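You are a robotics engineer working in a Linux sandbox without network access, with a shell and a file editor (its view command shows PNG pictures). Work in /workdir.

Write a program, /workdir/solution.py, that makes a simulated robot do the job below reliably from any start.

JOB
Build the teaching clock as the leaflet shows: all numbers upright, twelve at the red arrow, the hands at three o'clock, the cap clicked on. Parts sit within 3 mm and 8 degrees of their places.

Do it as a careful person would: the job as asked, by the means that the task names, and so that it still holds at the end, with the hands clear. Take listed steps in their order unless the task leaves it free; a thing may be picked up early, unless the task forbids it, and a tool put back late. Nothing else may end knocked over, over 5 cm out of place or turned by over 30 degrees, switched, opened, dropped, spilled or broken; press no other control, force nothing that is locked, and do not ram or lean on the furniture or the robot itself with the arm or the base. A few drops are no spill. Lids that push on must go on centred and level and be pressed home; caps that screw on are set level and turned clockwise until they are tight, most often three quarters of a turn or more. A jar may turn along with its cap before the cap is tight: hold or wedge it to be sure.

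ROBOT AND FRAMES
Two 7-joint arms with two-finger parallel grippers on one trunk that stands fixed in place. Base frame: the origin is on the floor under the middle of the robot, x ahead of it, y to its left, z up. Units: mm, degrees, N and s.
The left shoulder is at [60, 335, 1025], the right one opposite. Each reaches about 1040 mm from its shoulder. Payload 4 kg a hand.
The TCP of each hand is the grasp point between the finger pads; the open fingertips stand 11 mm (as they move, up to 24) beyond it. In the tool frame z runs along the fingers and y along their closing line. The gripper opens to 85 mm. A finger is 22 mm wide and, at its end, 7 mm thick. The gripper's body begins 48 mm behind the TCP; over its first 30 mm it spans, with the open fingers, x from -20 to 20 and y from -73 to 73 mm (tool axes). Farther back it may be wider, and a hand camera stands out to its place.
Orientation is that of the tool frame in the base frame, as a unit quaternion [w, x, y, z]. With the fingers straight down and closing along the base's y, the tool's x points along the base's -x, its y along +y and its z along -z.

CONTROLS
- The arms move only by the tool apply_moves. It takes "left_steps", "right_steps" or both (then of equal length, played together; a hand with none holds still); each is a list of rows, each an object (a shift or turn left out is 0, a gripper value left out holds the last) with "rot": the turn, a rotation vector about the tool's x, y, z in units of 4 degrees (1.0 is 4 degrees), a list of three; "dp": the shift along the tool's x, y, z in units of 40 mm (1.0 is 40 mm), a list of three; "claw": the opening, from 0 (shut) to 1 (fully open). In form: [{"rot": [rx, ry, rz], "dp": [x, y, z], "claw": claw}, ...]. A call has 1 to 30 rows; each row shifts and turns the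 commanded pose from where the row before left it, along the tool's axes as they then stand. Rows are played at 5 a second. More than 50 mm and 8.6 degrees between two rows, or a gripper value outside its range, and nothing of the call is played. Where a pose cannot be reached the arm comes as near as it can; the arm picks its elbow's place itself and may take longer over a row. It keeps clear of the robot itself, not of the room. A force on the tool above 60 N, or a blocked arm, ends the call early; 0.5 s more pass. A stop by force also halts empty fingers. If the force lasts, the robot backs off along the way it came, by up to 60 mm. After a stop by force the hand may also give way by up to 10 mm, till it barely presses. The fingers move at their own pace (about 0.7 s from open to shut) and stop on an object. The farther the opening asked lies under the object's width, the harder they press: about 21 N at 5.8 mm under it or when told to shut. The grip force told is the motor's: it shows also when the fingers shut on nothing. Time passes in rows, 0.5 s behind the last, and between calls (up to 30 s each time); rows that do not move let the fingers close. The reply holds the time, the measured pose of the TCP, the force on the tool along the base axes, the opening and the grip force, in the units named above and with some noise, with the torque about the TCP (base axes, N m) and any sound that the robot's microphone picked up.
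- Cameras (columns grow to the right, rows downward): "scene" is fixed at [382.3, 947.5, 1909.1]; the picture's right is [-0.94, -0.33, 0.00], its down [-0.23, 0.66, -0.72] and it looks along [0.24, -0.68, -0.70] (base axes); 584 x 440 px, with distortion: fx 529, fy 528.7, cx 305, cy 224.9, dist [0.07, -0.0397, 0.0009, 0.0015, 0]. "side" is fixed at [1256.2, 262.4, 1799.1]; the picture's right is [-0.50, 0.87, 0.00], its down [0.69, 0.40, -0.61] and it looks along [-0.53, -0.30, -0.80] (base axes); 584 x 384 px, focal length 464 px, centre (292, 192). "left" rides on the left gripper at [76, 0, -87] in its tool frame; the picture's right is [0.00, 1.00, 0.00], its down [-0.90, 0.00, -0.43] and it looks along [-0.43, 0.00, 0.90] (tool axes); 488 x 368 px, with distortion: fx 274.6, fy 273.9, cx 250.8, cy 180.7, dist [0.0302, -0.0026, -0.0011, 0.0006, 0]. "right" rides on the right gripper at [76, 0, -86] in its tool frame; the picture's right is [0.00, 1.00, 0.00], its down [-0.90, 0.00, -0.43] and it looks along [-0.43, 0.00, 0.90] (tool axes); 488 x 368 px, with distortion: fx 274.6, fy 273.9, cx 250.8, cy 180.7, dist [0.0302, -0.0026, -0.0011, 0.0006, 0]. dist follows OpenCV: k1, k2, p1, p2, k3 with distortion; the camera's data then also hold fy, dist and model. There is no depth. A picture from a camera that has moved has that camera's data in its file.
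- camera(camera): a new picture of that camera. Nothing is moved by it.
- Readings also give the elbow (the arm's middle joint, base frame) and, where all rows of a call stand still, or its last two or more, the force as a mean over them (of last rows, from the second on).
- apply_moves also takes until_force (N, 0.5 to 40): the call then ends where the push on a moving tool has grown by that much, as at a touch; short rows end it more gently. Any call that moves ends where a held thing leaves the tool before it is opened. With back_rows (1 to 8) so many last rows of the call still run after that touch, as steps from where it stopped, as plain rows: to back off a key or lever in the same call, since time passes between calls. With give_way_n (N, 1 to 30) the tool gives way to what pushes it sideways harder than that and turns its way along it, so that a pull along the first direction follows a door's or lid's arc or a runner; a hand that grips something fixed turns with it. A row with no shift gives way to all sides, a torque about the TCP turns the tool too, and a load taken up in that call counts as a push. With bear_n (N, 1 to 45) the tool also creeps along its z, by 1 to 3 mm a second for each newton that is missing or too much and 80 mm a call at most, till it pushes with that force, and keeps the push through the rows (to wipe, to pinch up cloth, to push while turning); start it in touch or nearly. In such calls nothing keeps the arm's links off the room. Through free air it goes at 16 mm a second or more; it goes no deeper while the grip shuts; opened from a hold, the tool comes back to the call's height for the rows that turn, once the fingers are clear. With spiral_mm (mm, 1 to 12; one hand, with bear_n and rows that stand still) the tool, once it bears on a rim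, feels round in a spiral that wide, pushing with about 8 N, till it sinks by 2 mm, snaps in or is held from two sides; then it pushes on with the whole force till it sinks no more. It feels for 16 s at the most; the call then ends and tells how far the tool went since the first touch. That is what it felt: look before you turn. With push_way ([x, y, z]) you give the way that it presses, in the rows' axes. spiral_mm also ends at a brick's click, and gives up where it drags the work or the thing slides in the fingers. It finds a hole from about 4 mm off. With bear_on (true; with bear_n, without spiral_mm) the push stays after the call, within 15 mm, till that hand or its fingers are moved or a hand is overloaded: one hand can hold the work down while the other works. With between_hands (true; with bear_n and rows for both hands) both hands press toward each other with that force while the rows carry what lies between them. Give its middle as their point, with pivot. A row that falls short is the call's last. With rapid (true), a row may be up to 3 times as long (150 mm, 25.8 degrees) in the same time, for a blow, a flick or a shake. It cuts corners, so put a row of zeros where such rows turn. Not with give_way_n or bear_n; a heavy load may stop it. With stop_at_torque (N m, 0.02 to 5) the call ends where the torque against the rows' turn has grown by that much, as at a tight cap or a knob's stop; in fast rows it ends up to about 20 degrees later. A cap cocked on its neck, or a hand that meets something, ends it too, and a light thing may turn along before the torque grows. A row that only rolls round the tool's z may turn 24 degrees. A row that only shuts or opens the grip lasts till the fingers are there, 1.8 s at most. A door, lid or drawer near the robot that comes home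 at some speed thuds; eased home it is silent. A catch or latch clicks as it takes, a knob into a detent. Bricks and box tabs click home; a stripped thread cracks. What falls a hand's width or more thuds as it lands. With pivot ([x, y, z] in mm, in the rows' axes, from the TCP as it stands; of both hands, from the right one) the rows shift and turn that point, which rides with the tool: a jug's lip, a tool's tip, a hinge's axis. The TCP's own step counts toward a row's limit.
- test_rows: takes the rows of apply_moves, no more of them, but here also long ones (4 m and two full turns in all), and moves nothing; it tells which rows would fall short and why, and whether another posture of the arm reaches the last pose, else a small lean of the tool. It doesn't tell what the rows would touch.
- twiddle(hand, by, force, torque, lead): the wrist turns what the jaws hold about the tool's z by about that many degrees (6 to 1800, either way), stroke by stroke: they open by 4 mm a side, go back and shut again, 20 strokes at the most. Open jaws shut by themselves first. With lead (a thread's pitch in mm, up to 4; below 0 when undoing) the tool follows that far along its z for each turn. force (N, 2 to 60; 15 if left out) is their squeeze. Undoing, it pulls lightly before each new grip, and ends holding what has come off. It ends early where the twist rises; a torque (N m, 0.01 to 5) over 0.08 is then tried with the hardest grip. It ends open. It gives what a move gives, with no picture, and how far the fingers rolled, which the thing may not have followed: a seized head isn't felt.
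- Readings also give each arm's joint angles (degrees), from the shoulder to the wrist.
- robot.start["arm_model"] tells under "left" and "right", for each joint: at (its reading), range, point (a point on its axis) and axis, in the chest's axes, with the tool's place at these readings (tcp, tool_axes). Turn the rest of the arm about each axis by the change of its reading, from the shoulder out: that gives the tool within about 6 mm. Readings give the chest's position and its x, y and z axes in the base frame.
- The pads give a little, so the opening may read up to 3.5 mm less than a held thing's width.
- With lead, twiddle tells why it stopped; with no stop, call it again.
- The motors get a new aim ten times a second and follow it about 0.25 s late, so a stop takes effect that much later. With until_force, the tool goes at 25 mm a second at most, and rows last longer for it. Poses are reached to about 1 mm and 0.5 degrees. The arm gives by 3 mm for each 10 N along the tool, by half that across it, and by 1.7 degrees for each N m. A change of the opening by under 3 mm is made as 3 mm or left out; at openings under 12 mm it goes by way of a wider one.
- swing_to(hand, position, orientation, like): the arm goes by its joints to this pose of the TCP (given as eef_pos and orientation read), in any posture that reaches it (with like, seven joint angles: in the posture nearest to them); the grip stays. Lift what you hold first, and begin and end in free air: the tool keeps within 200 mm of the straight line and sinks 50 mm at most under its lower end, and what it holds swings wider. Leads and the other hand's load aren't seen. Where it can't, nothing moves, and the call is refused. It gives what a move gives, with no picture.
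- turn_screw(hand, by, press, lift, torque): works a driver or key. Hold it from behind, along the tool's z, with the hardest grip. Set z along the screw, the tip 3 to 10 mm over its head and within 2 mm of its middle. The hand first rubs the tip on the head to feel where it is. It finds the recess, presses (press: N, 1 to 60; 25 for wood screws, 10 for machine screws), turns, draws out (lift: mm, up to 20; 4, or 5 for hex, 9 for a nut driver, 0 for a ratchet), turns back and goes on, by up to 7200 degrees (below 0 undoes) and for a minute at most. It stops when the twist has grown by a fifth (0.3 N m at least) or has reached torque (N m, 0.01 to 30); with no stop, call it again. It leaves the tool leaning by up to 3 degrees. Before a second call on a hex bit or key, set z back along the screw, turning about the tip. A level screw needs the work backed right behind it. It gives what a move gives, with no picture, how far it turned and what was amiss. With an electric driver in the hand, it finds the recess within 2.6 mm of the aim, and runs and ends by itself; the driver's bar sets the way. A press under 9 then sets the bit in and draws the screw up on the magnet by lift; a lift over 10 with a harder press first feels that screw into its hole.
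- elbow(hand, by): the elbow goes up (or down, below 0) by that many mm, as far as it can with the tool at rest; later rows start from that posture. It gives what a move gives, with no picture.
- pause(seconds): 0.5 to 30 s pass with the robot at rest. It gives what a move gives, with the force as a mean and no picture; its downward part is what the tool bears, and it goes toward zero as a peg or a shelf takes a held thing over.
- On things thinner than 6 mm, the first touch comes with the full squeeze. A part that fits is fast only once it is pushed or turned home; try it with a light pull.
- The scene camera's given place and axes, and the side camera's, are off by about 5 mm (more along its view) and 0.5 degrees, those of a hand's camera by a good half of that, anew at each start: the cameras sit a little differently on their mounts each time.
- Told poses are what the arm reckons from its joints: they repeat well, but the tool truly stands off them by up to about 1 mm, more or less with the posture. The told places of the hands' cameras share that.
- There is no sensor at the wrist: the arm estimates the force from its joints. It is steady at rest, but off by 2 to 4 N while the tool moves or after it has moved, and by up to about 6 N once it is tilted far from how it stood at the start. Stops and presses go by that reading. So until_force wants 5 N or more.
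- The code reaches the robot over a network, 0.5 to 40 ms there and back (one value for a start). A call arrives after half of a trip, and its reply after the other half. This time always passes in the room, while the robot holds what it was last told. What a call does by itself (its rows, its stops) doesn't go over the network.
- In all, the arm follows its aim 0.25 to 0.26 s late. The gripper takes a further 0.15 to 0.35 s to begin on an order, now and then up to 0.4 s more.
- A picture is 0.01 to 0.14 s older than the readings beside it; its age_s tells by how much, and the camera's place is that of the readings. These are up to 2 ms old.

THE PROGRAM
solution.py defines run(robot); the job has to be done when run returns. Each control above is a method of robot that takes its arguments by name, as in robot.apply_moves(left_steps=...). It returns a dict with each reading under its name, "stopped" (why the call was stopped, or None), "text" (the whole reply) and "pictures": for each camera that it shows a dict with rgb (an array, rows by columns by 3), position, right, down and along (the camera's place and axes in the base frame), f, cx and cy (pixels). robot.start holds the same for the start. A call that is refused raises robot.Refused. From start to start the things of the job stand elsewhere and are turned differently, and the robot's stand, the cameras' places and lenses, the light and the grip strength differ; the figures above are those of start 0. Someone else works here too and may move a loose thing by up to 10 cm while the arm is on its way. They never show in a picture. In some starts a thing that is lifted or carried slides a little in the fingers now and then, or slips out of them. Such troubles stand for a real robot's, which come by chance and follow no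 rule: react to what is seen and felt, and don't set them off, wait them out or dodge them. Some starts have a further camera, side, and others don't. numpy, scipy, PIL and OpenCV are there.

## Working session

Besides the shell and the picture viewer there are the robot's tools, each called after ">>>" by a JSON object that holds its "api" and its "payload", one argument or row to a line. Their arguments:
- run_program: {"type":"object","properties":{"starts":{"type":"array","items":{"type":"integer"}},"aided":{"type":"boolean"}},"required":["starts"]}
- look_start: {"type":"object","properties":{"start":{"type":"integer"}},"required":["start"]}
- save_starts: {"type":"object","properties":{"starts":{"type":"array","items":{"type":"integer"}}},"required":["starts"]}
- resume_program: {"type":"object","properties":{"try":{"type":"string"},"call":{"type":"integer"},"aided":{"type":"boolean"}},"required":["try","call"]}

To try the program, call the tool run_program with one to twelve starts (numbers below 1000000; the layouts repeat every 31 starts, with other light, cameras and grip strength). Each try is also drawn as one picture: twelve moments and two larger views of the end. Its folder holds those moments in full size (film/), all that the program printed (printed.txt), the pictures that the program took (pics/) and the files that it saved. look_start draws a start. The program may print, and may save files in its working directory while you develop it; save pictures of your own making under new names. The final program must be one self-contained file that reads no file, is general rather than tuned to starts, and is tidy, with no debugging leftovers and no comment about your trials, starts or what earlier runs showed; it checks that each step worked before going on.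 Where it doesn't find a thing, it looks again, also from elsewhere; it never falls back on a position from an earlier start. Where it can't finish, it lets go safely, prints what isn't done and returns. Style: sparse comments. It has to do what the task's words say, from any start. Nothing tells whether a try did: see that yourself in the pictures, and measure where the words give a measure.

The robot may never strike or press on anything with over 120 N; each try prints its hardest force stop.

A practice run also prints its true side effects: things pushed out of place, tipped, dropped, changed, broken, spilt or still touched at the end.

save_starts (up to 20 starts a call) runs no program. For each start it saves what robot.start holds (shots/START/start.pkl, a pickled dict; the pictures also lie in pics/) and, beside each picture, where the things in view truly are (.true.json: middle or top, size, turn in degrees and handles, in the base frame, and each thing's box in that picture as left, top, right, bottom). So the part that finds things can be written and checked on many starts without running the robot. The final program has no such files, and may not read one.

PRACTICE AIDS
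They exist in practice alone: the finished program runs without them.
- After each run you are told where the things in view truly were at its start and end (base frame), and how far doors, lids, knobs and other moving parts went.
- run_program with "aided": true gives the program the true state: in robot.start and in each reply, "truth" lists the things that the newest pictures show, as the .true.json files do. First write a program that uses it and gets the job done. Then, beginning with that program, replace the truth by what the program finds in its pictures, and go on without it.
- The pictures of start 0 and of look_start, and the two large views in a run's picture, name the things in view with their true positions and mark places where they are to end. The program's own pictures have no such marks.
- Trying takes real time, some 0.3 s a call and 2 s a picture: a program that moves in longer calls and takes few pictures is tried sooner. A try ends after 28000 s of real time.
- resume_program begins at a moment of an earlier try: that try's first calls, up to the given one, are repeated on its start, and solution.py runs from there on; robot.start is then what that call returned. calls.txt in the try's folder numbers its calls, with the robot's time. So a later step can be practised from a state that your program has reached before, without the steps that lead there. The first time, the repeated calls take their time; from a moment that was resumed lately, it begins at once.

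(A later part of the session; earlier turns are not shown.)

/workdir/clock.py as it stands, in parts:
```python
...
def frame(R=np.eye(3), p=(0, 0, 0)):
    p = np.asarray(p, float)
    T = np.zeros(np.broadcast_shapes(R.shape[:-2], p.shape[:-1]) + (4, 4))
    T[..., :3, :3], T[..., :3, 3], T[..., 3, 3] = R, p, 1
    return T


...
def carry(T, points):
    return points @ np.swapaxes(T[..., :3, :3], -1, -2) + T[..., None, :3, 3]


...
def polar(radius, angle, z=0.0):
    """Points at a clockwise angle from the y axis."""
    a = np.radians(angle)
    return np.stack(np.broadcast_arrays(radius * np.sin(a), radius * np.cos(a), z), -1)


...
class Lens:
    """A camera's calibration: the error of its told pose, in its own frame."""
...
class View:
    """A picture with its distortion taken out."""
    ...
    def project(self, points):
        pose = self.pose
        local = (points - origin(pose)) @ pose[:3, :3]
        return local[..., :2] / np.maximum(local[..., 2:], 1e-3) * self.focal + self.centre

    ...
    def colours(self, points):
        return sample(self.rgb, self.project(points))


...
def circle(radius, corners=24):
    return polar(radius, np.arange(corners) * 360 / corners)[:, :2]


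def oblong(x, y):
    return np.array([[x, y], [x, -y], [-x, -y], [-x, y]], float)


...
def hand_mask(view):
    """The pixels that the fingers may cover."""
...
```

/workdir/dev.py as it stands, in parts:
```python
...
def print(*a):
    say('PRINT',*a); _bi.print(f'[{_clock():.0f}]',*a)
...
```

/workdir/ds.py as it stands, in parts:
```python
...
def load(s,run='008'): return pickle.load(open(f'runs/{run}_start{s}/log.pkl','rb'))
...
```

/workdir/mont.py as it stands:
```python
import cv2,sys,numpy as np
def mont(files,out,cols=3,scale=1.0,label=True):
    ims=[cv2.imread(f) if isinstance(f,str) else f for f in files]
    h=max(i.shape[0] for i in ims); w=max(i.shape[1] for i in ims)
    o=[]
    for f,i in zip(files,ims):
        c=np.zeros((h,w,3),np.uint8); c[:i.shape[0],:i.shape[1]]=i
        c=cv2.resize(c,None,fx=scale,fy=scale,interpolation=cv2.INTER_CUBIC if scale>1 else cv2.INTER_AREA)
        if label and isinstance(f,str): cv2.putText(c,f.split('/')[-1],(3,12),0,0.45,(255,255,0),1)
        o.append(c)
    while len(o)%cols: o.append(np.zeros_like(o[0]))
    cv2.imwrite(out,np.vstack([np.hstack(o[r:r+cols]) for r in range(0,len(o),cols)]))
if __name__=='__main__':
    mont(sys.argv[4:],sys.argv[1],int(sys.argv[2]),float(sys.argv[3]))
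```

```bash
cd /workdir; cat src/f_arm.py src/g_bench.py src/h_plan.py
```

```text
# ---------------------------------------------------------------- the arms

class Link:
    """The robot with its newest readings."""

    def __init__(self, robot):
        self.robot, self.readings = robot, robot.start

    def call(self, control, **arguments):
        try:
            reply = getattr(self.robot, control)(**arguments)
        except self.robot.Refused as refusal:
            raise Trouble(f"{control} was refused: {refusal}")
        if "clock" in reply:
            self.readings = reply
        return reply


class Arm:
    def __init__(self, link, side):
        self.link, self.side, self.lens = link, side, Lens()
        start = link.robot.start
        model = start["arm_model"][side]
        joints = np.array(model["point"])
        self.shoulder = joints[1] + start["chest position"]
        self.upper, self.fore = norm(joints[3] - joints[1]), norm(joints[5] - joints[3])
        self.wrist = norm(model["tcp"] - joints[5])
        self.span = self.upper + self.fore
        self.base_sense = np.sign(model["axis"][0][2])
        self.roll_sense = -np.sign(np.dot(model["axis"][6], model["tool_axes"][2]))
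        self.aim = self.pose
        self.mount = inverse(self.pose) @ View(start["pictures"][side], self.lens).told
        self.rest = self.leaning(self.shoulder + [290, 0.35 * self.shoulder[1], 85], 0, 0)

    def reading(self, name):
        return self.link.readings[f"{self.side}_{name}"]

    @property
    def pose(self):
        turn = Rotation.from_quat(np.roll(self.reading("orientation"), -1))
        return frame(turn.as_matrix(), self.reading("eef_pos"))

    @property
    def opening(self):
        return self.reading("gripper_width")

    def to_wrist(self, T):
        return origin(T) - self.wrist * T[..., :3, 2] - self.shoulder

    def bearing(self, T):
        reach = self.to_wrist(T)
        return np.degrees(np.arctan2(reach[..., 1], reach[..., 0]))

    def posture(self, T):
        """With the elbow up: the stretch of the arm and the twist, bend and roll of the wrist."""
        reach = self.to_wrist(T)
        stretch, along = norm(reach), unit(reach)
        above = unit(UP - along * along[..., 2:])
        part = (stretch ** 2 + self.upper ** 2 - self.fore ** 2) / (2 * stretch)
        rise = np.sqrt((self.upper ** 2 - part ** 2).clip(0))
        forearm = unit(reach - part[..., None] * along - rise[..., None] * above)
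        x, y, z = (T[..., :3, k] for k in range(3))
        side = np.cross(above, along)
        twist = np.degrees(np.arctan2(dot(z, side), dot(z, np.cross(side, forearm))))
        roll = np.degrees(np.arctan2(dot(forearm, y), dot(forearm, x)))
        return stretch, twist, angle_between(forearm, z), roll

    def strain(self, T):
        """The cost of a tool pose; infinite where it is out of comfortable reach."""
        stretch, twist, bend, roll = self.posture(T)
        spare = self.span - stretch
        fine = (spare > 7) & (stretch > 330) & (bend > 24) & (bend < 110) & (abs(twist) < 95) & (abs(roll) < 158)
        cost = (((35 - spare) / 28).clip(0) ** 2 + ((45 - bend) / 25).clip(0) ** 2
                + ((bend - 95) / 20).clip(0) ** 2 + 0.6 * (roll / 158) ** 4)
        return np.where(fine, cost, np.inf)

    def within_reach(self, T):
        reach = self.to_wrist(T)
        excess = (norm(reach) - self.span + 5).clip(0)
        return shifted(T, -unit(reach * [1, 1, 0]) * 1.1 * excess[..., None])

    def leaning(self, point, lean, roll):
        """A tool pose at the point, with the fingers leaning away from the shoulder."""
        axis = unit(np.cross(point - self.shoulder, UP))
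        return self.from_coordinates(np.r_[point, lean * axis[:2], roll])

    def coordinates(self, T, roll_near=None):
        """Place, lean and roll; straight lines in these keep off the last joint's stop."""
        lean = aligning(-UP, T[:3, 2])
        x = lean.T @ T[:3, 0]
        roll = np.degrees(np.arctan2(x[1], x[0])) - self.bearing(T)
        near = self.posture(T)[3] if roll_near is None else roll_near
        return np.r_[origin(T), rotvec(lean)[:2], near + wrap(roll - near)]

    def from_coordinates(self, c):
        lean = rotation(c[..., 3:] * [1, 1, 0])
        yaw = c[..., 5] + self.bearing(frame(lean @ DOWNWARD, c[..., :3]))
        return frame(lean @ yawed(yaw) @ DOWNWARD, c[..., :3])

    @property
    def here(self):
        return self.coordinates(self.aim, self.roll_sense * self.reading("joint angles")[6])

    def line(self, waypoints, step):
        """Poses from the present aim through waypoints in coordinates, a row apart."""
        corners = np.array([self.here, *waypoints])
        fine = np.vstack([corners[:1], *np.linspace(corners[:-1], corners[1:], 21, axis=1)[:, 1:]])
        poses = self.from_coordinates(fine)
        steps = offset(poses[1:], poses[:-1])
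        rows = np.r_[0, np.cumsum(np.maximum(norm(steps[:, :3]) / step, norm(steps[:, 3:]) / 8.0) + 1e-6)]
        evenly = np.linspace(0, rows[-1], int(rows[-1]) + 2)
        return self.from_coordinates(np.column_stack([np.interp(evenly, rows, column) for column in fine.T]))

    def play(self, poses, opening=None, **options):
        """Plays the poses as rows; gives the reason if the robot stopped early."""
        rows = []
        for step in inverse(poses[:-1]) @ poses[1:]:
            rows.append({"dp": (origin(step) / 40).tolist(), "rot": (rotvec(step[:3, :3]) / 4).tolist()})
        if opening is not None:
            rows[0]["claw"] = float(np.clip(opening / FULL_OPENING, 0, 1))
        for first in range(0, len(rows), 30):
            reply = self.link.call("apply_moves", **{f"{self.side}_steps": rows[first:first + 30]}, **options)
            if reply["stopped"]:
                self.aim = self.pose
                return reply["stopped"]
        if norm(offset(self.pose, poses[-1])) > 3 and not options:
            self.link.call("pause", seconds=0.5)
        self.aim = self.pose if norm(offset(self.pose, poses[-1])) > 4 else poses[-1]
        return None

    def move(self, goal, step=45, **options):
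        """A short straight move."""
        return self.play(self.line([self.coordinates(goal, self.here[5])], step), **options)

    def shift(self, by, **options):
        return self.move(shifted(self.aim, by), **options)

    def steer(self, goal):
        """Moves until the readings agree with the pose."""
        for _ in range(4):
            error = offset(goal, self.pose)
            if norm(error[:3]) < 0.35 and norm(error[3:]) < 0.35:
                return
            if stopped := self.move(nudged(self.aim, error), step=12):
                raise Trouble(stopped)
        if norm(offset(goal, self.pose)) > 2:
            raise Trouble("the arm does not get to its place")

    def grip(self, opening):
        self.play(np.array([self.aim] * 2), opening)

    def swing(self, T):
        """Goes to the pose by the joints, in the posture with the elbow up."""
        stretch, _, bend, roll = self.posture(T)
        elbow = 2 * np.degrees(np.arccos(min(stretch / self.span, 1)))
        like = [self.base_sense * self.bearing(T), 30, 0, elbow, 0, bend, self.roll_sense * roll]
        self.link.call("swing_to", hand=self.side, position=origin(T).tolist(), like=[float(a) for a in like],
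                       orientation=np.roll(Rotation.from_matrix(T[:3, :3]).as_quat(), 1).tolist())
        self.aim = self.pose

    def contorted(self):
        joints = self.reading("joint angles")
        return abs(joints[0]) > 100 or abs(joints[4]) > 125 or joints[5] < 5

    def picture(self):
        view = View(self.link.call("camera", camera=self.side)["pictures"][self.side], self.lens)
        view.tool, view.opening = view.told @ inverse(self.mount), self.opening
        view.hidden = hand_mask(view)
        return view

    def viewpoints(self, target, distance):
        """Tool poses that show the target above the fingers."""
        leans = np.vstack([[0, 0, 0], polar(np.array([[14], [28]]), np.arange(0, 360, 45)).reshape(-1, 3)])
        turns = (rotation(leans)[:, None] @ yawed(np.arange(0, 360, 30)) @ DOWNWARD).reshape(-1, 3, 3)
        return self.regarding(target, distance, turns)

    def regarding(self, target, distance, turns):
        sight = turns @ self.mount[:3, :3] @ unit(np.array([0, -0.15, 1]))
        return frame(turns, target - distance * sight - turns @ origin(self.mount))


# ---------------------------------------------------------------- the bench and what is in the way

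CELL, BENCH_CORNER, BENCH_CELLS = 2.0, np.array([200.0, -800.0]), (440, 860)

# Boxes round the hand in the tool frame. Those of side 1 or -1 ride on a finger, with y from its pad.
FINGER_BOXES = [((-11, 0, -13), (11, 8, FINGERTIP)), ((-20, 0, -30), (20, 22, -13)), ((-20, -15, -78), (20, 45, -30))]
BODY_BOXES = [((-40, -36, -150), (40, 36, -78)), ((-48, -44, -250), (48, 44, -150)), ((55, -18, -120), (98, 18, -78)),
              ((-60, -18, -120), (-36, 18, -76)), ((40, -48, -180), (88, 48, -148))]


class Box:
    def __init__(self, low, high, side=0):
        low, high = np.array([low, high], float) * [1, side or 1, 1]
        self.side, self.middle, self.half = side, (low + high) / 2, abs(high - low) / 2
        self.pad = high[2] == FINGERTIP
        counts = np.ceil(self.half / (3 if self.pad else 8)).astype(int) + 1
        grid = lattice(*[np.linspace(-1, 1, count) for count in counts]).reshape(-1, 3)
        self.skin = (grid[abs(grid).max(1) == 1] * self.half).astype(np.float32)

    def placed(self, tools, opening):
        middle = self.middle + np.multiply.outer(self.side * np.asarray(opening) / 2, [0, 1, 0])
        return tools @ frame(p=middle)


HAND = ([Box(*box, side) for box in FINGER_BOXES for side in (1, -1)] + [Box(*box) for box in BODY_BOXES])


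def hand_mask(view):
    """The pixels that the fingers may cover."""
    mask = np.zeros(view.rgb.shape[:2], np.uint8)
    for box in HAND[:4]:
        pixels = view.project(carry(box.placed(view.tool, view.opening), box.skin))
        cv2.fillConvexPoly(mask, cv2.convexHull(pixels.clip(-2000, 2000).astype(np.int32)), 1)
    mask[-view.size[1] // 6:] = 1
    return cv2.dilate(mask, np.ones((5, 5))) > 0


def hand_bottom(tools, opening):
    boxes = [(box, box.placed(tools, opening)) for box in HAND]
    return np.min([placed[..., 2, 3] - abs(placed[..., 2, :3]) @ box.half for box, placed in boxes], 0)


def cell_middles(every=1):
    return lattice(*[np.arange(0, count, every) * CELL + at for count, at in zip(BENCH_CELLS, BENCH_CORNER)])


def spread(heights, radius):
    size = 2 * round(radius / CELL) + 1
    shape = cv2.MORPH_ELLIPSE if radius < 20 else cv2.MORPH_RECT
    return cv2.dilate(heights, cv2.getStructuringElement(shape, (size, size)))


def pile(heights, points):
    """Raises the heights under a convex body to its top."""
    footprint = np.zeros(heights.shape, np.uint8)
    cells = np.round((points[:, :2] - BENCH_CORNER) / CELL * 8).astype(np.int32)[:, ::-1]
    cv2.fillConvexPoly(footprint, cv2.convexHull(cells.copy()), 1, shift=3)
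    np.maximum(heights, footprint * np.float32(points[:, 2].max()), out=heights)


class Relief:
    """Heights over the bench, widened by the berth that the pads and the rest of the hand keep."""

    def __init__(self, heights):
        self.exact = heights
        self.narrow, self.wide, self.nearby = (spread(heights, radius) for radius in (2, 8, 96))

    @staticmethod
    def above(heights, points):
        cells = ((points[..., :2] - BENCH_CORNER.astype(np.float32)) / CELL + 0.5).astype(np.int32)
        return points[..., 2] - heights[cells[..., 0].clip(0, BENCH_CELLS[0] - 1), cells[..., 1].clip(0, BENCH_CELLS[1] - 1)]

    def clearance(self, tools, opening):
        """How high the hand stays over the relief at each pose, up to 20 mm, and how much of it dips in.

        Points far above the bench count less, as the heights of unknown things are overrated.
        """
        gap, dips = np.full(len(tools), 20.0), np.zeros(len(tools))
        for box in HAND:
            placed = box.placed(tools, opening).astype(np.float32)
            low = self.above(self.nearby, origin(placed)) - abs(placed[:, 2, :3]) @ box.half < 25
            for some in np.array_split(np.flatnonzero(low), low.sum() // 5000 + 1):
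                points = carry(placed[some], box.skin)
                over = self.above(self.narrow, points) if box.pad else self.above(self.wide, points) - 4
                gap[some] = np.minimum(gap[some], over.min(1))
                dips[some] += ((over < 0) * np.exp((BENCH_HEIGHT - points[..., 2]) / 90)).sum(1)
        return gap, dips


class Bench:
    """The bench top with its boards, and the things on it that are no part of the job."""

    def __init__(self, height):
        self.height = height
        self.ground = np.full(BENCH_CELLS, height, np.float32)
        self.clutter = Relief(np.zeros(BENCH_CELLS, np.float32))

    def relief(self, face, placed):
        """The ground with the clock face and the placed parts, given as pairs of part and pose."""
        heights = self.ground.copy()
        if face is not None:
            pile(heights, carry(face, slab(circle(FACE_RADIUS, 72), 0, 0)))
            pile(heights, carry(face, slab(circle(AXLE_RADIUS), 0, AXLE_HEIGHT)))
        for part, pose in placed:
            for piece in part.pieces:
                pile(heights, carry(pose, piece))
        return Relief(heights)

    def chart_boards(self, views, face):
        """The boards are oblongs a little redder than the bench."""
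        places = cell_middles()
        points = np.dstack([places, np.full(BENCH_CELLS, self.height + BOARD_HEIGHT)])
        tints = []
        for view in views:
            tint = np.log(view.rgb[..., 0] / view.rgb[..., 2])
            wood = cv2.erode(view.masks["wood"].astype(np.uint8), np.ones((5, 5))) > 0
            tints.append(sample(np.where(wood, tint, np.float32("nan")), view.project(points)))
        seen = np.isfinite(tints) & (norm(places - face[:2, 3]) > FACE_RADIUS + 8)
        tints, biases = np.where(seen, tints, 0), 0
        for _ in range(5):
            mosaic = (tints - seen * biases).sum(0) / seen.sum(0).clip(1)
            biases = (tints - seen * mosaic).sum((1, 2), keepdims=True) / seen.sum((1, 2), keepdims=True).clip(1)
        known = seen.any(0).astype(np.float32)
        mosaic = (mosaic - cv2.blur(mosaic, (31, 31)) / cv2.blur(known, (31, 31)).clip(0.01)) * known
        around, yaws, scores = lattice(*[np.arange(-190, 191, CELL)] * 2), np.arange(-30, 30.1, 1), []
        for yaw in yaws:
            beyond = (abs(around @ yawed(yaw)[:2, :2]) - BOARD_SIZE / 2).max(-1)
            edge = -beyond * np.exp(-(beyond / 6) ** 2)
            scores.append(cv2.filter2D(mosaic.astype(np.float32), -1, edge / abs(edge).sum()))
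        score, yaw = np.max(scores, 0), yaws[np.argmax(scores, 0)]
        self.ground[:] = self.height
        for _ in range(2):
            peak = np.unravel_index(score.argmax(), score.shape)
            board = frame(yawed(yaw[peak]), points[peak])
            if score[peak] > 0.012:
                pile(self.ground, carry(board, slab(oblong(*BOARD_SIZE / 2), 0, 0)))
            score[norm(places - places[peak]) < BOARD_SIZE.min()] = 0

    def chart_clutter(self, views, face):
        """Carves away the space through which the views show wood, the clock face or a part."""
        places, levels = cell_middles(3), self.height + np.arange(6, 320, 12)
        points = np.stack([np.dstack([places, np.full(places.shape[:2], z)]) for z in levels]).astype(np.float32)
        free, seen = np.zeros((2,) + points.shape[:-1])
        for view in views:
            known = view.masks["wood"].astype(np.uint8)
            hulls = [blob.hull for colour in COLOURS for blob in blobs(view, colour)]
            hulls.append(view.project(carry(face, slab(circle(FACE_RADIUS), 0, 0)))[:24].clip(-2000, 2000))
            for hull in hulls:
                cv2.fillConvexPoly(known, hull.astype(np.int32), 1)
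                cv2.polylines(known, [hull.astype(np.int32)], True, 1, 5)
            known = cv2.morphologyEx(cv2.medianBlur(known, 3), cv2.MORPH_OPEN, np.ones((7, 7)))
            _, regions, sizes, _ = cv2.connectedComponentsWithStats(known)
            known = (known * (sizes[regions, cv2.CC_STAT_AREA] > 8000)).astype(np.float32)
            known[view.hidden] = np.nan
            shown = sample(known, view.project(points))
            free, seen = free + (shown > 0.5), seen + np.isfinite(shown)
        open_ground = free[0] > 0.5 * seen[0]
        front = np.percentile(places[open_ground][:, 0], 2)
        footprint = ~open_ground & (seen[0] > 0) & (places[..., 0] > front + 40)
        footprint = cv2.morphologyEx(footprint.astype(np.uint8), cv2.MORPH_OPEN, np.ones((2, 2)))
        standing = np.minimum.accumulate(free <= 0.34 * seen, 0).sum(0).astype(np.float32)
        tops = footprint * (self.height + 12 * cv2.dilate(standing * footprint, np.ones((3, 3))))
        self.clutter = Relief(np.kron(tops, np.ones((3, 3), np.float32))[1:, 1:][:BENCH_CELLS[0], :BENCH_CELLS[1]])


# ---------------------------------------------------------------- choosing grasps

class Move:
    """One carry of a part: by which arm and grasp, from which pose to which, and whether that is its seat."""

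    def __init__(self, arm, grasp, width, source, target, final):
        self.arm, self.grasp, self.width = arm, grasp, width
        self.source, self.target, self.final = source, target, final


class Planner:
    """Finds the cheapest way of a part to its seat, with rests on the dial to take a new grip where needed."""

    REGRIP = 3.0

    def __init__(self, arms, part, face, relief, clutter):
        self.arms, self.part, self.face, self.relief, self.clutter = arms, part, face, relief, clutter

    def costs(self, poses, grasps, widths, slant=1.0, lift=35.0, care=1.0):
        """The cost of holding the part at each pose, by each arm, with each grasp."""
        leans = np.degrees(np.arccos((-poses[:, 2, :3] @ grasps[:, :3, 2].T).clip(-1, 1)))
        slants = np.degrees(np.arcsin(abs(poses[:, 2, :3] @ grasps[:, :3, 1].T).clip(0, 1)))
        p, g = np.nonzero((leans < 63) & (slants < slant))
        tools = poses[p] @ grasps[g]
        strains = np.array([np.maximum(arm.strain(tools), arm.strain(shifted(tools, lift * UP))) for arm in self.arms])
        reached = np.isfinite(strains).any(0)
        p, g, tools, strains = p[reached], g[reached], tools[reached], strains[:, reached]
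        gap = self.relief.clearance(tools, widths[g] + LEEWAY)[0]
        clear = gap > 1
        p, g, tools, strains, gap = p[clear], g[clear], tools[clear], strains[:, clear], gap[clear]
        cost = (care * (leans[p, g] / 40) ** 2 + (slants[p, g] / 20) ** 2 + ((3.5 - gap) / 2).clip(0) ** 2
                + np.sqrt(self.clutter.clearance(tools, widths[g] + LEEWAY)[1]) * 2)
        costs = np.full((len(poses), len(self.arms), len(grasps)), np.inf, np.float32)
        costs[p, :, g] = (strains + cost).T
        return costs

    def rests(self, bases):
        """The free places on the dial, with the part standing on each of the bases."""
        spots, poses = carry(self.face, polar(46, np.arange(22.5, 360, 45))), []
        for base in bases:
            turns = yawed(np.arange(0, 360, 30)) @ aligning(base, -UP)
            poses.append(frame(turns, spots[:, None] + UP * (self.part.corners @ base).max()).reshape(-1, 4, 4))
        poses = np.concatenate(poses)
        return poses[self.relief.above(self.relief.wide, carry(poses, self.part.points)).min(1) > -0.5]

    def next_move(self, pose, ready, shunned):
        """Only a part that is ready may go straight to its seat. Shunned holds tool poses that have failed."""
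        part = self.part
        sources, seats = pose @ frame(part.spins), self.face @ part.seat @ frame(part.spins)
        take = self.costs(sources, part.grasps, part.widths, slant=40) + part.risks
        for tool in shunned:
            near = norm(offset(sources[:, None] @ part.grasps, tool) / [9, 9, 2, 25, 25, 25]) < 1
            take += 3 * near[:, None]
        home = self.costs(seats, part.grasps, part.widths, lift=part.stroke + 12, care=2) + 0.5 * part.risks
        targets, totals = seats, take.min(0) + home + (0 if ready else np.inf)
        if totals.min() > self.REGRIP + 2:
            rests = self.rests(part.bases)
            there = self.costs(rests, part.grasps, part.widths) + 0.5 * part.risks
            to_go = self.REGRIP + (there + home.min(0)).min((1, 2))
            for _ in range(2):
                onward = (there + to_go[:, None, None]).min(0)
                to_go = np.minimum(to_go, self.REGRIP + (there + onward).min((1, 2)))
            detours = take.min(0) + there + to_go[:, None, None]
            if detours.min() < totals.min():
                targets, totals = rests, detours
        if not np.isfinite(totals.min()):
            raise Trouble("no grasp is free and within reach")
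        target, arm, grasp = np.unravel_index(totals.argmin(), totals.shape)
        self.total = totals.min()
        return Move(self.arms[arm], part.grasps[grasp], part.widths[grasp], sources[take[:, arm, grasp].argmin()],
                    targets[target], targets is seats)
```

```bash
cd /workdir; cat src/i_job.py dev.py ex1.py build.sh
```

```text
# ---------------------------------------------------------------- the job

class Clockmaker:
    def __init__(self, robot):
        self.link = Link(robot)
        self.arms = [Arm(self.link, side) for side in ("left", "right")]
        self.arm, self.bench, self.face = self.arms[1], Bench(BENCH_HEIGHT), None
        self.parts, self.mounted, self.loose = all_parts(), [], []
        self.held, self.shunned = None, []

    # moving

    def relief(self, without=None):
        """What is in the way, apart from whatever lies at the given place."""
        placed = [(thing.part, thing.pose) for thing in self.loose if thing.fit > 0.6 or thing.part.colour != "black"]
        placed += [(part, self.face @ part.seat) for part in self.mounted]
        return self.bench.relief(self.face, [(part, pose) for part, pose in placed if without is None
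                                             or part in self.mounted or norm(origin(pose) - without) > 17])

    def use(self, arm):
        if arm is not self.arm:
            self.travel(self.arm.rest)
            self.arm = arm

    def raised(self, tools):
        """The poses lifted until the hand and its load pass over the axle."""
        bottom = hand_bottom(tools, self.arm.opening)
        if self.held:
            part, grip = self.held
            bottom = np.minimum(bottom, carry(tools @ grip, part.corners)[..., 2].min(-1))
        lift = (self.bench.height + FACE_HEIGHT + AXLE_HEIGHT + 14 - bottom).clip(0)
        return self.arm.within_reach(shifted(tools, np.multiply.outer(lift, UP)))

    def route(self, goal):
        """Waypoints to the goal that keep over the clock, off the clutter and away from a straight wrist."""
        arm = self.arm
        start, end = arm.here, arm.coordinates(goal)
        middle, place = (start + end) / 2, np.arange(6) < 3
        withdrawn = middle * [1, 1, 1, 0, 0, 1] + [-90, 0, 70, 0, 0, 0]
        routes = []
        for detour, via in enumerate((middle, np.where(place, middle, start), np.where(place, middle, end), withdrawn)):
            way = np.vstack([np.linspace(start, via, 6), np.linspace(via, end, 6)[1:]])
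            poses = self.raised(arm.from_coordinates(way))
            way[:, :3] = origin(poses)
            _, _, bend, roll = arm.posture(poses)
            awkward = (20 - bend).clip(0).max() + (abs(roll) - 165).clip(0).max()
            dips = self.bench.clutter.clearance(poses, arm.opening)[1].max()
            routes.append((awkward + 3 * dips ** 0.5 + 0.5 * detour, way))
        close = norm(start[:3] - end[:3]) < 25 and norm(start[3:] - end[3:]) < 10
        return [end] if close else [*min(routes, key=lambda route: route[0])[1], end]

    def travel(self, goal, opening=None):
        arm = self.arm
        for _ in range(2):
            if stopped := arm.play(arm.line(self.route(goal), 45), opening):
                raise Trouble(stopped)
            if arm.contorted():
                self.lift()
                arm.swing(self.raised(shifted(goal, 70 * UP)))
            if norm(offset(arm.pose, goal)) < 5:
                return
        raise Trouble("the arm does not get to its place")

    def lift(self):
        if stopped := self.arm.move(self.raised(self.arm.aim)):
            raise Trouble(stopped)

    # looking

    def look(self, target, distance, tilt, arms=None, unlike=(), merit=None):
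        """Takes a picture of the target, at about that tilt and from another side than the views given."""
        relief, options = self.relief(without=target), []
        for arm in arms or self.arms:
            tools = arm.viewpoints(target, distance)
            eyes = origin(tools @ arm.mount)
            sight = target + unit(eyes - target)[:, None] * np.arange(15, 150, 5)[:, None]
            cost = (arm.strain(tools) + 2.0 * (arm is not self.arm) + norm(origin(tools) - origin(arm.aim)) / 200
                    + abs(arm.posture(tools)[3] - arm.posture(arm.aim)[3]) / 90
                    + abs(angle_between(eyes - target, UP) - tilt) / 8
                    + 2 * self.bench.clutter.clearance(tools, FULL_OPENING)[1] ** 0.5
                    + 20 - relief.clearance(tools, FULL_OPENING)[0]
                    + 4 * (relief.above(relief.narrow, sight).min(1) < 0)
                    + 3 * (relief.above(self.bench.clutter.exact, sight).min(1) < 0))
            for view in unlike:
                cost += (55 - angle_between(eyes - target, view.eye - target)).clip(0) / 8
            if merit:
                cost -= merit(eyes)
            options.append((cost.min(), arm, tools[cost.argmin()]))
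        cost, arm, tool = min(options, key=lambda option: option[0])
        if not np.isfinite(cost):
            raise Trouble("the camera cannot get there")
        self.use(arm)
        self.travel(tool, FULL_OPENING)
        return arm.picture()

    def search_face(self, slack):
        """Finds the clock face from high up, near where it was or else anywhere before the robot."""
        height = self.bench.height + FACE_HEIGHT
        around, turn = ([640, 0, height], None) if self.face is None else (origin(self.face), self.face[:3, :3])
        for x, y in ((0, 0), (0, 160), (0, -160), (70, 60), (-70, -60), (0, 320), (0, -320)):
            arms = [self.arm] if self.held else None
            view = self.look(np.add(around, [x, y, 0]), 360, 10, arms)
            face = rough_face(view, height, slack, turn)
            if face is not None:
                self.face = face
                return
        raise Trouble("the clock face is not to be seen")

    def see_face(self, view):
        """Brings the face's pose up to date; tells whether the view showed it."""
        face = locate_face(view, self.face, slack=0.3, enough=45)
        if face is None or norm(offset(face, self.face)) > 3:
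            face = rough_face(view, self.face[2, 3], 0.3, self.face[:3, :3])
        if face is not None:
            self.face = frame(face[:3, :3], np.r_[face[:2, 3], self.face[2, 3]])
        return face is not None

    def fingertips(self, point):
        """The most upright pose of the arm at work that puts the lowest edge of its shut fingers on the point."""
        tools = np.array([self.arm.leaning(point, lean, 0) for lean in range(0, 50, 3)])
        tools = shifted(tools, -FINGERTIP * tools[:, :3, 2] + 11 * abs(tools[:, 2, :1]) * UP)
        return tools[(self.arm.strain(shifted(tools, 40 * UP)) + 0.05 * np.arange(len(tools))).argmin()]

    def touch_dial(self):
        """The height of the dial by touch."""
        arm = self.arm
        tool = self.fingertips(origin(self.face) + 40 * unit((arm.shoulder - origin(self.face)) * [1, 1, 0]))
        self.travel(shifted(tool, 18 * UP), opening=0)
        arm.grip(0)
        touched = arm.shift(-36 * UP, step=2, until_force=6)
        height = hand_bottom(arm.pose, 0)
        self.lift()
        if not touched:
            raise Trouble("the dial is not where it was seen")
        return height

    def calibrate_camera(self):
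        """Gives the pictures of the dial from which the camera's mount was measured."""
        arm, views = self.arm, []
        for roll in (-100, 0, 100):
            if roll == 0:
                height = self.touch_dial()
            turn = arm.leaning(origin(self.face), 22, roll)[:3, :3]
            self.travel(arm.within_reach(arm.regarding(origin(self.face), 235, turn)), FULL_OPENING)
            views.append(arm.picture())
        self.face = calibrate(arm.lens, views, self.face, height)
        self.bench = Bench(self.face[2, 3] - FACE_HEIGHT)
        return views

    def scan(self, arm, wide):
        """Pictures of the bench on one arm's side of the clock."""
        places = [(-70, 190), (90, 190), (90, 340), (-70, 340), (0, 450)]
        if wide:
            places = [(-90, 40), (40, 0), (170, 60), (170, 250), (0, 260), (-110, 270), (-80, 460), (130, 470)]
        views = []
        for x, y in places:
            target = origin(self.face) + [x, y * np.sign(arm.shoulder[1]), -10]
            outer = y > 400
            try:
                views.append(self.look(target, 340, 25 if outer else 10, [arm],
                                       merit=lambda eyes: -outer * abs(eyes[:, 1] - self.face[1, 3]) / 40))
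            except Trouble as trouble:
                print(f"A view of the bench is left out: {trouble}.")
        return views

    def candidates(self, colour):
        return [part for part in self.parts if part.colour == colour and part not in self.mounted]

    def take_stock(self, views):
        """Lists the loose things in the views that may be parts."""
        self.loose = []
        for colour in filter(self.candidates, COLOURS):
            seats = [origin(self.face @ part.seat) for part in self.mounted if part.colour == colour]
            left = [blob for view in views for blob in blobs(view, colour)
                    if all(norm((blob.spot - seat)[:2]) > 26 for seat in seats)]
            left.sort(key=lambda blob: norm(blob.spot - blob.view.eye))
            while left:
                near = [blob for blob in left if norm(blob.spot - left[0].spot) < 19]
                left = [blob for blob in left if blob not in near]
                thing = identify(self.candidates(colour), near[:3], [blob.view for blob in near[:3]])
                if thing.fit > 0.4 and abs(thing.pose[2, 3] - self.bench.height - 25) < 35:
                    self.loose.append(thing)

    def prepare(self):
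        """Measures both cameras against the dial, and charts the bench."""
        for arm in self.arms:
            if arm.contorted():
                arm.swing(arm.rest)
        self.travel(self.arm.rest)
        self.arm, views = self.arms[0], []
        for arm in self.arms:
            for attempt in range(4):
                try:
                    if self.face is None or attempt:
                        self.search_face(slack=6.0)
                    self.use(arm)
                    views += self.calibrate_camera()
                    break
                except Trouble as trouble:
                    print(f"The {arm.side} camera is not measured yet: {trouble}.")
            else:
                raise Trouble(f"the {arm.side} camera could not be measured")
            views += self.scan(arm, wide=False)
        self.bench.chart_boards(views, self.face)
        self.bench.chart_clutter(views, self.face)
        self.take_stock(views)

    def survey(self, wide):
        self.search_face(slack=0.3)
        first = [self.arm] + [arm for arm in self.arms if arm is not self.arm]
        views = [view for arm in first for view in self.scan(arm, wide)]
        self.bench.chart_boards(views, self.face)
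        self.take_stock(views)

    def inspect(self, colour, spot):
        """Looks at a thing from several sides until its pose and mark are clear; None if it is no part."""
        views, patches, thing = [], [], None
        for _ in range(5):
            merit = None
            if thing and len(thing.open):
                def merit(eyes):
                    squareness = facing(thing.part, thing.open[:, None], eyes)
                    return 12 * (squareness - 0.2).clip(0, 0.35).mean(0) / 0.35
            views.append(self.look(spot, 215, 33, unlike=views, merit=merit))
            misses = [(norm(np.cross(blob.ray, spot - blob.view.eye)), blob) for blob in blobs(views[-1], colour)]
            miss, blob = min(misses, key=lambda pair: pair[0], default=(np.inf, None))
            if miss < (15 if len(patches) > 1 else 28):
                patches.append(blob)
                spot = meeting(patches)
            elif len(views) > len(patches) + 1 and len(patches) < 2:
                return None
            if len(patches) > 1:
                thing = identify(self.candidates(colour), patches, views)
                unseen = [pose for pose in thing.open if facing(thing.part, pose, origin(pose) + 99 * UP) > -0.5]
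                if thing.fit > 0.68 and (not unseen or len(thing.open) == 1):
                    break
        return thing if thing and thing.fit > 0.5 else None

    def find(self, part):
        for search in range(3):
            if search:
                self.survey(wide=search > 1)
            things = [thing for thing in self.loose if part in thing.scores]
            for thing in sorted(things, key=lambda thing: -thing.scores[part]):
                if search == 0 and thing.scores[part] < thing.score - 0.25:
                    break
                seen = self.inspect(part.colour, carry(thing.pose, thing.part.middle[None])[0])
                self.loose.remove(thing)
                if seen:
                    self.loose.append(seen)
                    if seen.part is part:
                        return seen
        raise Lost("it is not to be seen")

    # handling

    def pick(self, thing, move):
        part, arm = thing.part, move.arm
        self.use(arm)
        tool = move.source @ move.grasp
        away = 35 * unit(UP - tool[:3, 1] * tool[2, 1])
        self.travel(shifted(tool, away), move.width + LEEWAY)
        pose, fit = refine(part, move.source, [arm.picture()], (1, 1, 0.03, 0.01, 0.01, 0.2))
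        if fit < 0.45 or norm(offset(pose, move.source)) > 6:
            raise Trouble("it no longer lies where it was seen")
        tool = pose @ move.grasp
        arm.steer(shifted(tool, away))
        arm.shift(-away, step=5, until_force=8)
        if norm(origin(arm.pose) - origin(tool)) > 2:
            self.shunned.append(tool)
            raise Trouble("the fingers met something on the way down")
        arm.grip(0)
        if not -4.5 < arm.opening - move.width < 2.5:
            self.shunned.append(tool)
            arm.grip(move.width + LEEWAY)
            raise Trouble("the fingers did not get hold of it")
        self.held = part, shifted(inverse(move.grasp), origin(inverse(arm.pose) @ tool) * [1, 0, 1])
        self.loose.remove(thing)

    def see_held(self, view):
        """Brings the pose of the part in the fingers up to date."""
        part, grip = self.held
        guess = view.tool @ grip
        pose, fit = refine(part, guess, [view], (1, 1, 0.3, 0.02, 0.02, 0.3))
        for turn in (0, -20, 20) if fit < 0.75 else (0,):
            slid = nudged(pose, np.r_[0, 0, 0, turn * view.tool[:3, 1]])
            slid, slid_fit = refine(part, slid, [view], (9, 1, 9, 0.3, 30, 0.3), view.tool[:3, :3])
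            if slid_fit > fit + 0.07:
                pose, fit = slid, slid_fit
        if fit < 0.4:
            raise Trouble("it is not seen in the fingers")
        self.held = part, inverse(view.tool) @ pose
        return fit

    def bring(self, target, height):
        """Carries the part to that height over a target in the face's frame, looking at the dial on the way."""
        arm = self.arm
        for attempt in range(3):
            turn = (self.face @ target @ inverse(self.held[1]))[:3, :3]
            self.travel(self.raised(arm.regarding(origin(self.face), 200 + 60 * attempt, turn)))
            view = arm.picture()
            self.see_held(view)
            if not self.see_face(view):
                continue
            self.travel(shifted(self.tool_for(target, height), height * UP))
            self.see_held(arm.picture())
            return
        raise Trouble("the dial is not to be seen")

    def tool_for(self, target, height):
        """The tool's pose that holds the part at a target in the face's frame, if that pose is free."""
        tool = self.face @ target @ inverse(self.held[1])
        if not np.isfinite(self.arm.strain(shifted(tool, height * UP))):
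            raise Trouble("its place is out of reach")
        if self.relief().clearance(tool[None], self.arm.opening + LEEWAY)[0] < -1:
            raise Trouble("it sits so in the fingers that they would touch the clock")
        return tool

    def release(self):
        self.arm.grip(self.arm.opening + LEEWAY)
        self.held = None
        self.lift()

    def set_down(self, thing, tool):
        """Lowers the part until it touches, and notes where it is."""
        arm, (part, grip) = self.arm, self.held
        arm.move(shifted(tool, -2 * UP), step=4, until_force=7)
        thing.pose = arm.pose @ grip
        self.loose.append(thing)
        self.release()

    def insert(self, seat):
        """Lowers the part home, trying a little to each side where it meets a rim."""
        arm, part = self.arm, self.held[0]
        for aside in np.vstack([[0, 0, 0], polar(np.array([[1.3], [2.6]]), np.array([90, 270, 0, 180])).reshape(-1, 3)]):
            tool = self.tool_for(seat, 0)
            arm.steer(shifted(tool, tool[:3, :3] @ aside * [1, 1, 0] + (part.stroke + 2.5) * UP))
            arm.shift(-(part.stroke + 4) * UP, step=3, until_force=8)
            short = arm.pose[2, 3] - tool[2, 3]
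            self.note("insert", part.name, aside, short, offset(arm.pose, tool))
            if short < part.stroke - 6:
                return self.release()
            arm.shift((part.stroke + 8 - short) * UP, step=12)
            self.see_held(arm.picture())
        raise Trouble("it does not go home")

    def note(self, *words):
        pass

    def carry_once(self, part):
        """Takes the part to its seat or to a rest on the way; tells whether it is in its seat."""
        thing = self.find(part)
        sure = thing.read or isinstance(part, Cap) and len(thing.open) == 1
        ready = sure and (isinstance(part, Block) or thing.pose[2, 2] > 0.999)
        planner = Planner(self.arms, part, self.face, self.relief(without=origin(thing.pose)), self.bench.clutter)
        move = planner.next_move(thing.pose, ready, self.shunned)
        self.note("plan", part.name, move, thing, planner.total)
        target = inverse(self.face) @ move.target
        self.pick(thing, move)
        try:
            if move.final:
                self.bring(target, part.stroke + 10)
                self.insert(target)
            else:
                self.bring(target, 25)
                self.set_down(thing, self.tool_for(target, 0))
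        except Trouble:
            self.put_back(thing, move)
            raise
        return move.final

    def put_back(self, thing, move):
        """Returns the part to where it was taken; if it has fallen, notes where to look for it."""
        arm = self.arm
        self.link.call("pause", seconds=1)
        if self.held and arm.opening > 12:
            try:
                tool = move.source @ move.grasp
                self.travel(shifted(tool, 30 * UP))
                return self.set_down(thing, shifted(tool, -6 * UP))
            except Trouble:
                pass
        self.held = None
        thing.pose = frame(p=np.r_[(arm.pose @ inverse(move.grasp))[:2, 3], self.bench.height + 22])
        self.loose.append(thing)

    def mount(self, part):
        self.shunned = []
        for _ in range(9):
            try:
                if self.carry_once(part):
                    self.mounted.append(part)
                    return
            except Lost as trouble:
                return print(f"The {part.name} is left out: {trouble}.")
            except Trouble as trouble:
                print(f"The {part.name} needs another try: {trouble}.")



# ======== development harness
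import pickle as _pickle, time as _time, traceback as _tb, builtins as _bi
np.set_printoptions(precision=1,suppress=True,linewidth=200)
_LOG=[]; _TXT=[]; _STATE={}
def _clock():
    c=_STATE.get('c'); return c.link.readings['clock'] if c else 0
def say(*a):
    _TXT.append(f'[{_clock():.0f} #{len(_LOG)}] '+' '.join(f'{x:.2f}' if isinstance(x,(float,np.floating)) else str(x) for x in a))
def print(*a):
    say('PRINT',*a); _bi.print(f'[{_clock():.0f}]',*a)
class _Spy:
    def __init__(s,robot): s.r=robot; s.start=robot.start; s.Refused=robot.Refused
    def __getattr__(s,n):
        def f(**k):
            r=getattr(s.r,n)(**k); _LOG.append((n,k,r))
            if r.get('stopped'): say('  stop:',r['stopped'][:110])
            for line in r['text'].split('\n'):
                if 'sound' in line.lower() or 'heard' in line.lower(): say('  text:',line[:120])
            return r
        return f
def _wrap(cls,name,after):
    old=getattr(cls,name)
    def new(self,*a,**k):
        before=dict(self.__dict__); r=old(self,*a,**k); after(self,r,before,*a,**k); return r
    setattr(cls,name,new)
def _note(self,*w):
    if w[0]=='plan':
        _,name,m,t,total=w; A=m.source@m.grasp; B=m.target@m.grasp
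        say('PLAN',name,m.arm.side,'w%.0f tilt %.0f lean %.0f->%.0f cost %.1f'%(m.width,angle_between(t.pose[:3,2],UP),angle_between(A[:3,2],-UP),angle_between(B[:3,2],-UP),total),'tip',carry(m.grasp,np.array([[0,0,24.]]))[0],'FINAL' if m.final else 'rest')
    else: say(*w)
Clockmaker.note=_note
_wrap(Clockmaker,'see_face',lambda s,r,b,*a: say('face',r,offset(s.face,b['face'])[[0,1,5]]))
_wrap(Clockmaker,'see_held',lambda s,r,b,*a: say('held',r,offset(s.held[1],b['held'][1]),'open',s.arm.opening))
_wrap(Clockmaker,'inspect',lambda s,r,b,*a: say('inspect',*((r.part.name,r.fit,r.score,r.read,len(r.open),origin(r.pose),'tilt %.0f'%angle_between(r.pose[:3,2],UP)) if r else (None,)),a))
_wrap(Clockmaker,'calibrate_camera',lambda s,r,b: say('calib',s.arm.side,offset(s.face,np.eye(4)),offset(s.arm.lens.error,np.eye(4))))
_wrap(Clockmaker,'take_stock',lambda s,r,b,*a: say('stock',' | '.join('%s %.2f %s'%(t.part.name,t.score,origin(t.pose).round()) for t in s.loose)))
def dev_run(robot,job):
    c=Clockmaker(_Spy(robot)); _STATE['c']=c; t0=_time.time()
    try: job(c)
    except Exception: say(_tb.format_exc()); _bi.print(_tb.format_exc()[-900:])
    finally:
        say('END real %.0f'%(_time.time()-t0))
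        open('dev.txt','w').write('\n'.join(_TXT)+'\n')
        _pickle.dump(dict(start=robot.start,log=_LOG,lens=[a.lens.error for a in c.arms],face=c.face),open('log.pkl','wb'))
def _job(c):
    c.prepare()
    for i in (0,1,2,12,13):
        c.mount(c.parts[i])
def run(robot): dev_run(robot,_job)
#!/bin/bash
cd /workdir; cat src/*.py > clock.py; cat clock.py "$@" > solution.py
```

View /workdir/runs/009_start0/film.png

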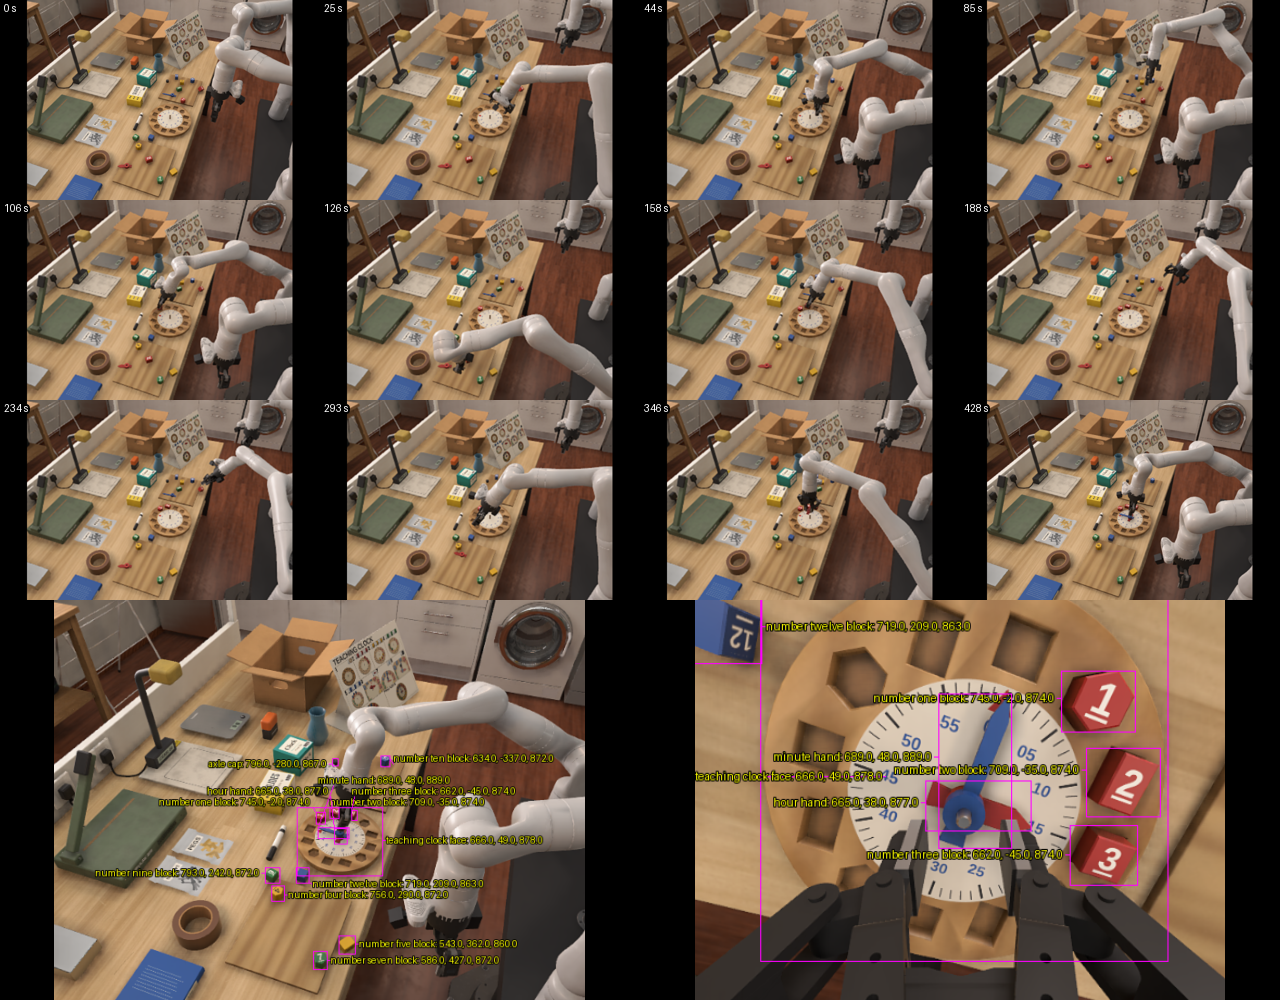

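```bash
cd /workdir; cat ds.py; ls runs runs/009_start0; cat runs/009_start0/printed.txt | tail -40
```

```text
import pickle,cv2,numpy as np
from mont import mont
def load(s,run='008'): return pickle.load(open(f'runs/{run}_start{s}/log.pkl','rb'))
def bgr(p): return p['rgb'][:,:,::-1].copy()
import clock as C
def views(s,run='008'):
    d=load(s,run); lens={'left':C.Lens(),'right':C.Lens()}; out=[]; faces={}
    for side,p,r,tag in d['log']:
        if tag=='result': lens[side].error=r['error']; faces[side]=r['face']
    for side,p,r,tag in d['log']:
        if p is not None:
            v=C.View(p,lens[side]); v.side=side; v.tag=tag; v.readings=r; v.opening=r[side+'_gripper_width']
            v.tool=C.frame(C.Rotation.from_quat(np.roll(r[side+'_orientation'],-1)).as_matrix(),r[side+'_eef_pos'])
            v.hidden=C.hand_mask(v); out.append(v)
    T={t['name']:t for t in d['start']['truth']}
    return out,T,faces
def crop(v,p,r=48,k=3):
    c=v.project(np.array(p,float)); im=cv2.getRectSubPix(v.rgb.astype(np.uint8),(2*r,2*r),(float(round(c[0]))-.5,float(round(c[1]))-.5))[:,:,::-1]
    return cv2.resize(im,None,fx=k,fy=k,interpolation=cv2.INTER_CUBIC)
runs:
003_start9
004_start0
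005_start0
006_start0
007_start0
008_start10
008_start18
008_start5
008_start9
009_start0

runs/009_start0:
calls.txt
dev.txt
film
film.png
log.pkl
pics
printed.txt
solution.py
[223] The block 3 needs another try: its place is out of reach.
[280] The hour hand needs another try: it no longer lies where it was seen.
[389] The minute hand needs another try: its place is out of reach.
```

```bash
cd /workdir
cat > rl.py <<'E'
import pickle,cv2,numpy as np
import clock as C
np.set_printoptions(precision=2,suppress=True,linewidth=200)
class Run:
    def __init__(s,path):
        s.d=d=pickle.load(open(f'runs/{path}/log.pkl','rb')); s.log=d['log']; s.face=d['face']; s.start=d['start']
        s.lens={}
        for side,e in zip(('left','right'),d['lens']): s.lens[side]=C.Lens(); s.lens[side].error=e
        s.cams=[i for i,l in enumerate(s.log) if l[0]=='camera']
    def readings(s,i):
        while i>=0 and 'clock' not in s.log[i][2]: i-=1
        return s.log[i][2] if i>=0 else s.start
    def pose(s,i,side):
        r=s.readings(i); return C.frame(C.Rotation.from_quat(np.roll(r[side+'_orientation'],-1)).as_matrix(),r[side+'_eef_pos'])
    def view(s,i):
        n,k,r=s.log[i][:3]; side=k['camera']; v=C.View(r['pictures'][side],s.lens[side]); v.side=side
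        v.tool=s.pose(i,side); v.opening=s.readings(i)[side+'_gripper_width']; v.hidden=C.hand_mask(v); return v
def rect(v,T,half=130,k=4):
    a=np.arange(-half*k,half*k+1)/k
    p=np.stack([*np.meshgrid(a,-a),np.zeros((len(a),len(a)))],-1)
    return np.nan_to_num(v.colours(C.carry(T,p))).astype(np.uint8)[:,:,::-1].copy()
def big(v,k=3): return cv2.resize(v.rgb.astype(np.uint8)[:,:,::-1],None,fx=k,fy=k,interpolation=cv2.INTER_CUBIC)
def poly(im,v,pts,col,k=3,closed=True):
    cv2.polylines(im,[np.round(((v.project(pts)+.5)*k-.5)*16).astype(np.int32)],closed,col,1,cv2.LINE_AA,4)
def draw(im,v,part,pose,col=(0,255,0),k=3):
    for piece in part.pieces:
        px=((v.project(C.carry(pose,piece))+.5)*k-.5)
        cv2.polylines(im,[cv2.convexHull(np.round(px*16).astype(np.int32))],True,col,1,cv2.LINE_AA,4)
def pocket(n,grow=0):
    o=C.circle(16.1+grow/.866,6) if n%3==1 else C.oblong(10.5+grow,16+grow) if n%3==2 else C.oblong(13+grow,13+grow)
    return np.c_[o,np.zeros(len(o))]+C.polar(C.POCKET_RING,30*n)
E
cat > t11.py <<'E'
from rl import *
R=Run('009_start0'); print(R.cams)
ims=[]
for i in R.cams[1:4]+[c for c in R.cams if 22<c<34][-3:]:
    v=R.view(i); im=rect(v,R.face,125,2)
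    for n in range(1,13):
        p=pocket(n,0.9)[:,:2]*[1,-1]*2+250
        cv2.polylines(im,[np.round(p*16).astype(np.int32)],True,(0,255,0),1,cv2.LINE_AA,4)
    ims.append(im)
cv2.imwrite('tmp/a.png',np.vstack([np.hstack(ims[:3]),np.hstack(ims[3:])]))
E
python t11.py
```

```text
[2, 4, 10, 12, 14, 16, 18, 20, 22, 25, 31, 33, 35, 37, 39, 41, 43, 45, 47, 49, 57, 59, 66, 73, 84, 86, 88, 97, 99, 104, 111, 118, 125, 132, 139, 148, 150, 152, 160, 162, 169, 176, 183, 185, 188, 196, 198, 203, 208, 215, 222, 232, 234, 236, 238, 240, 242, 244, 246, 248, 250, 252, 255, 257, 259, 261, 264, 268, 270, 272, 280, 282, 291, 293, 296, 304, 312, 314, 316, 321, 324, 331, 338, 345]
```

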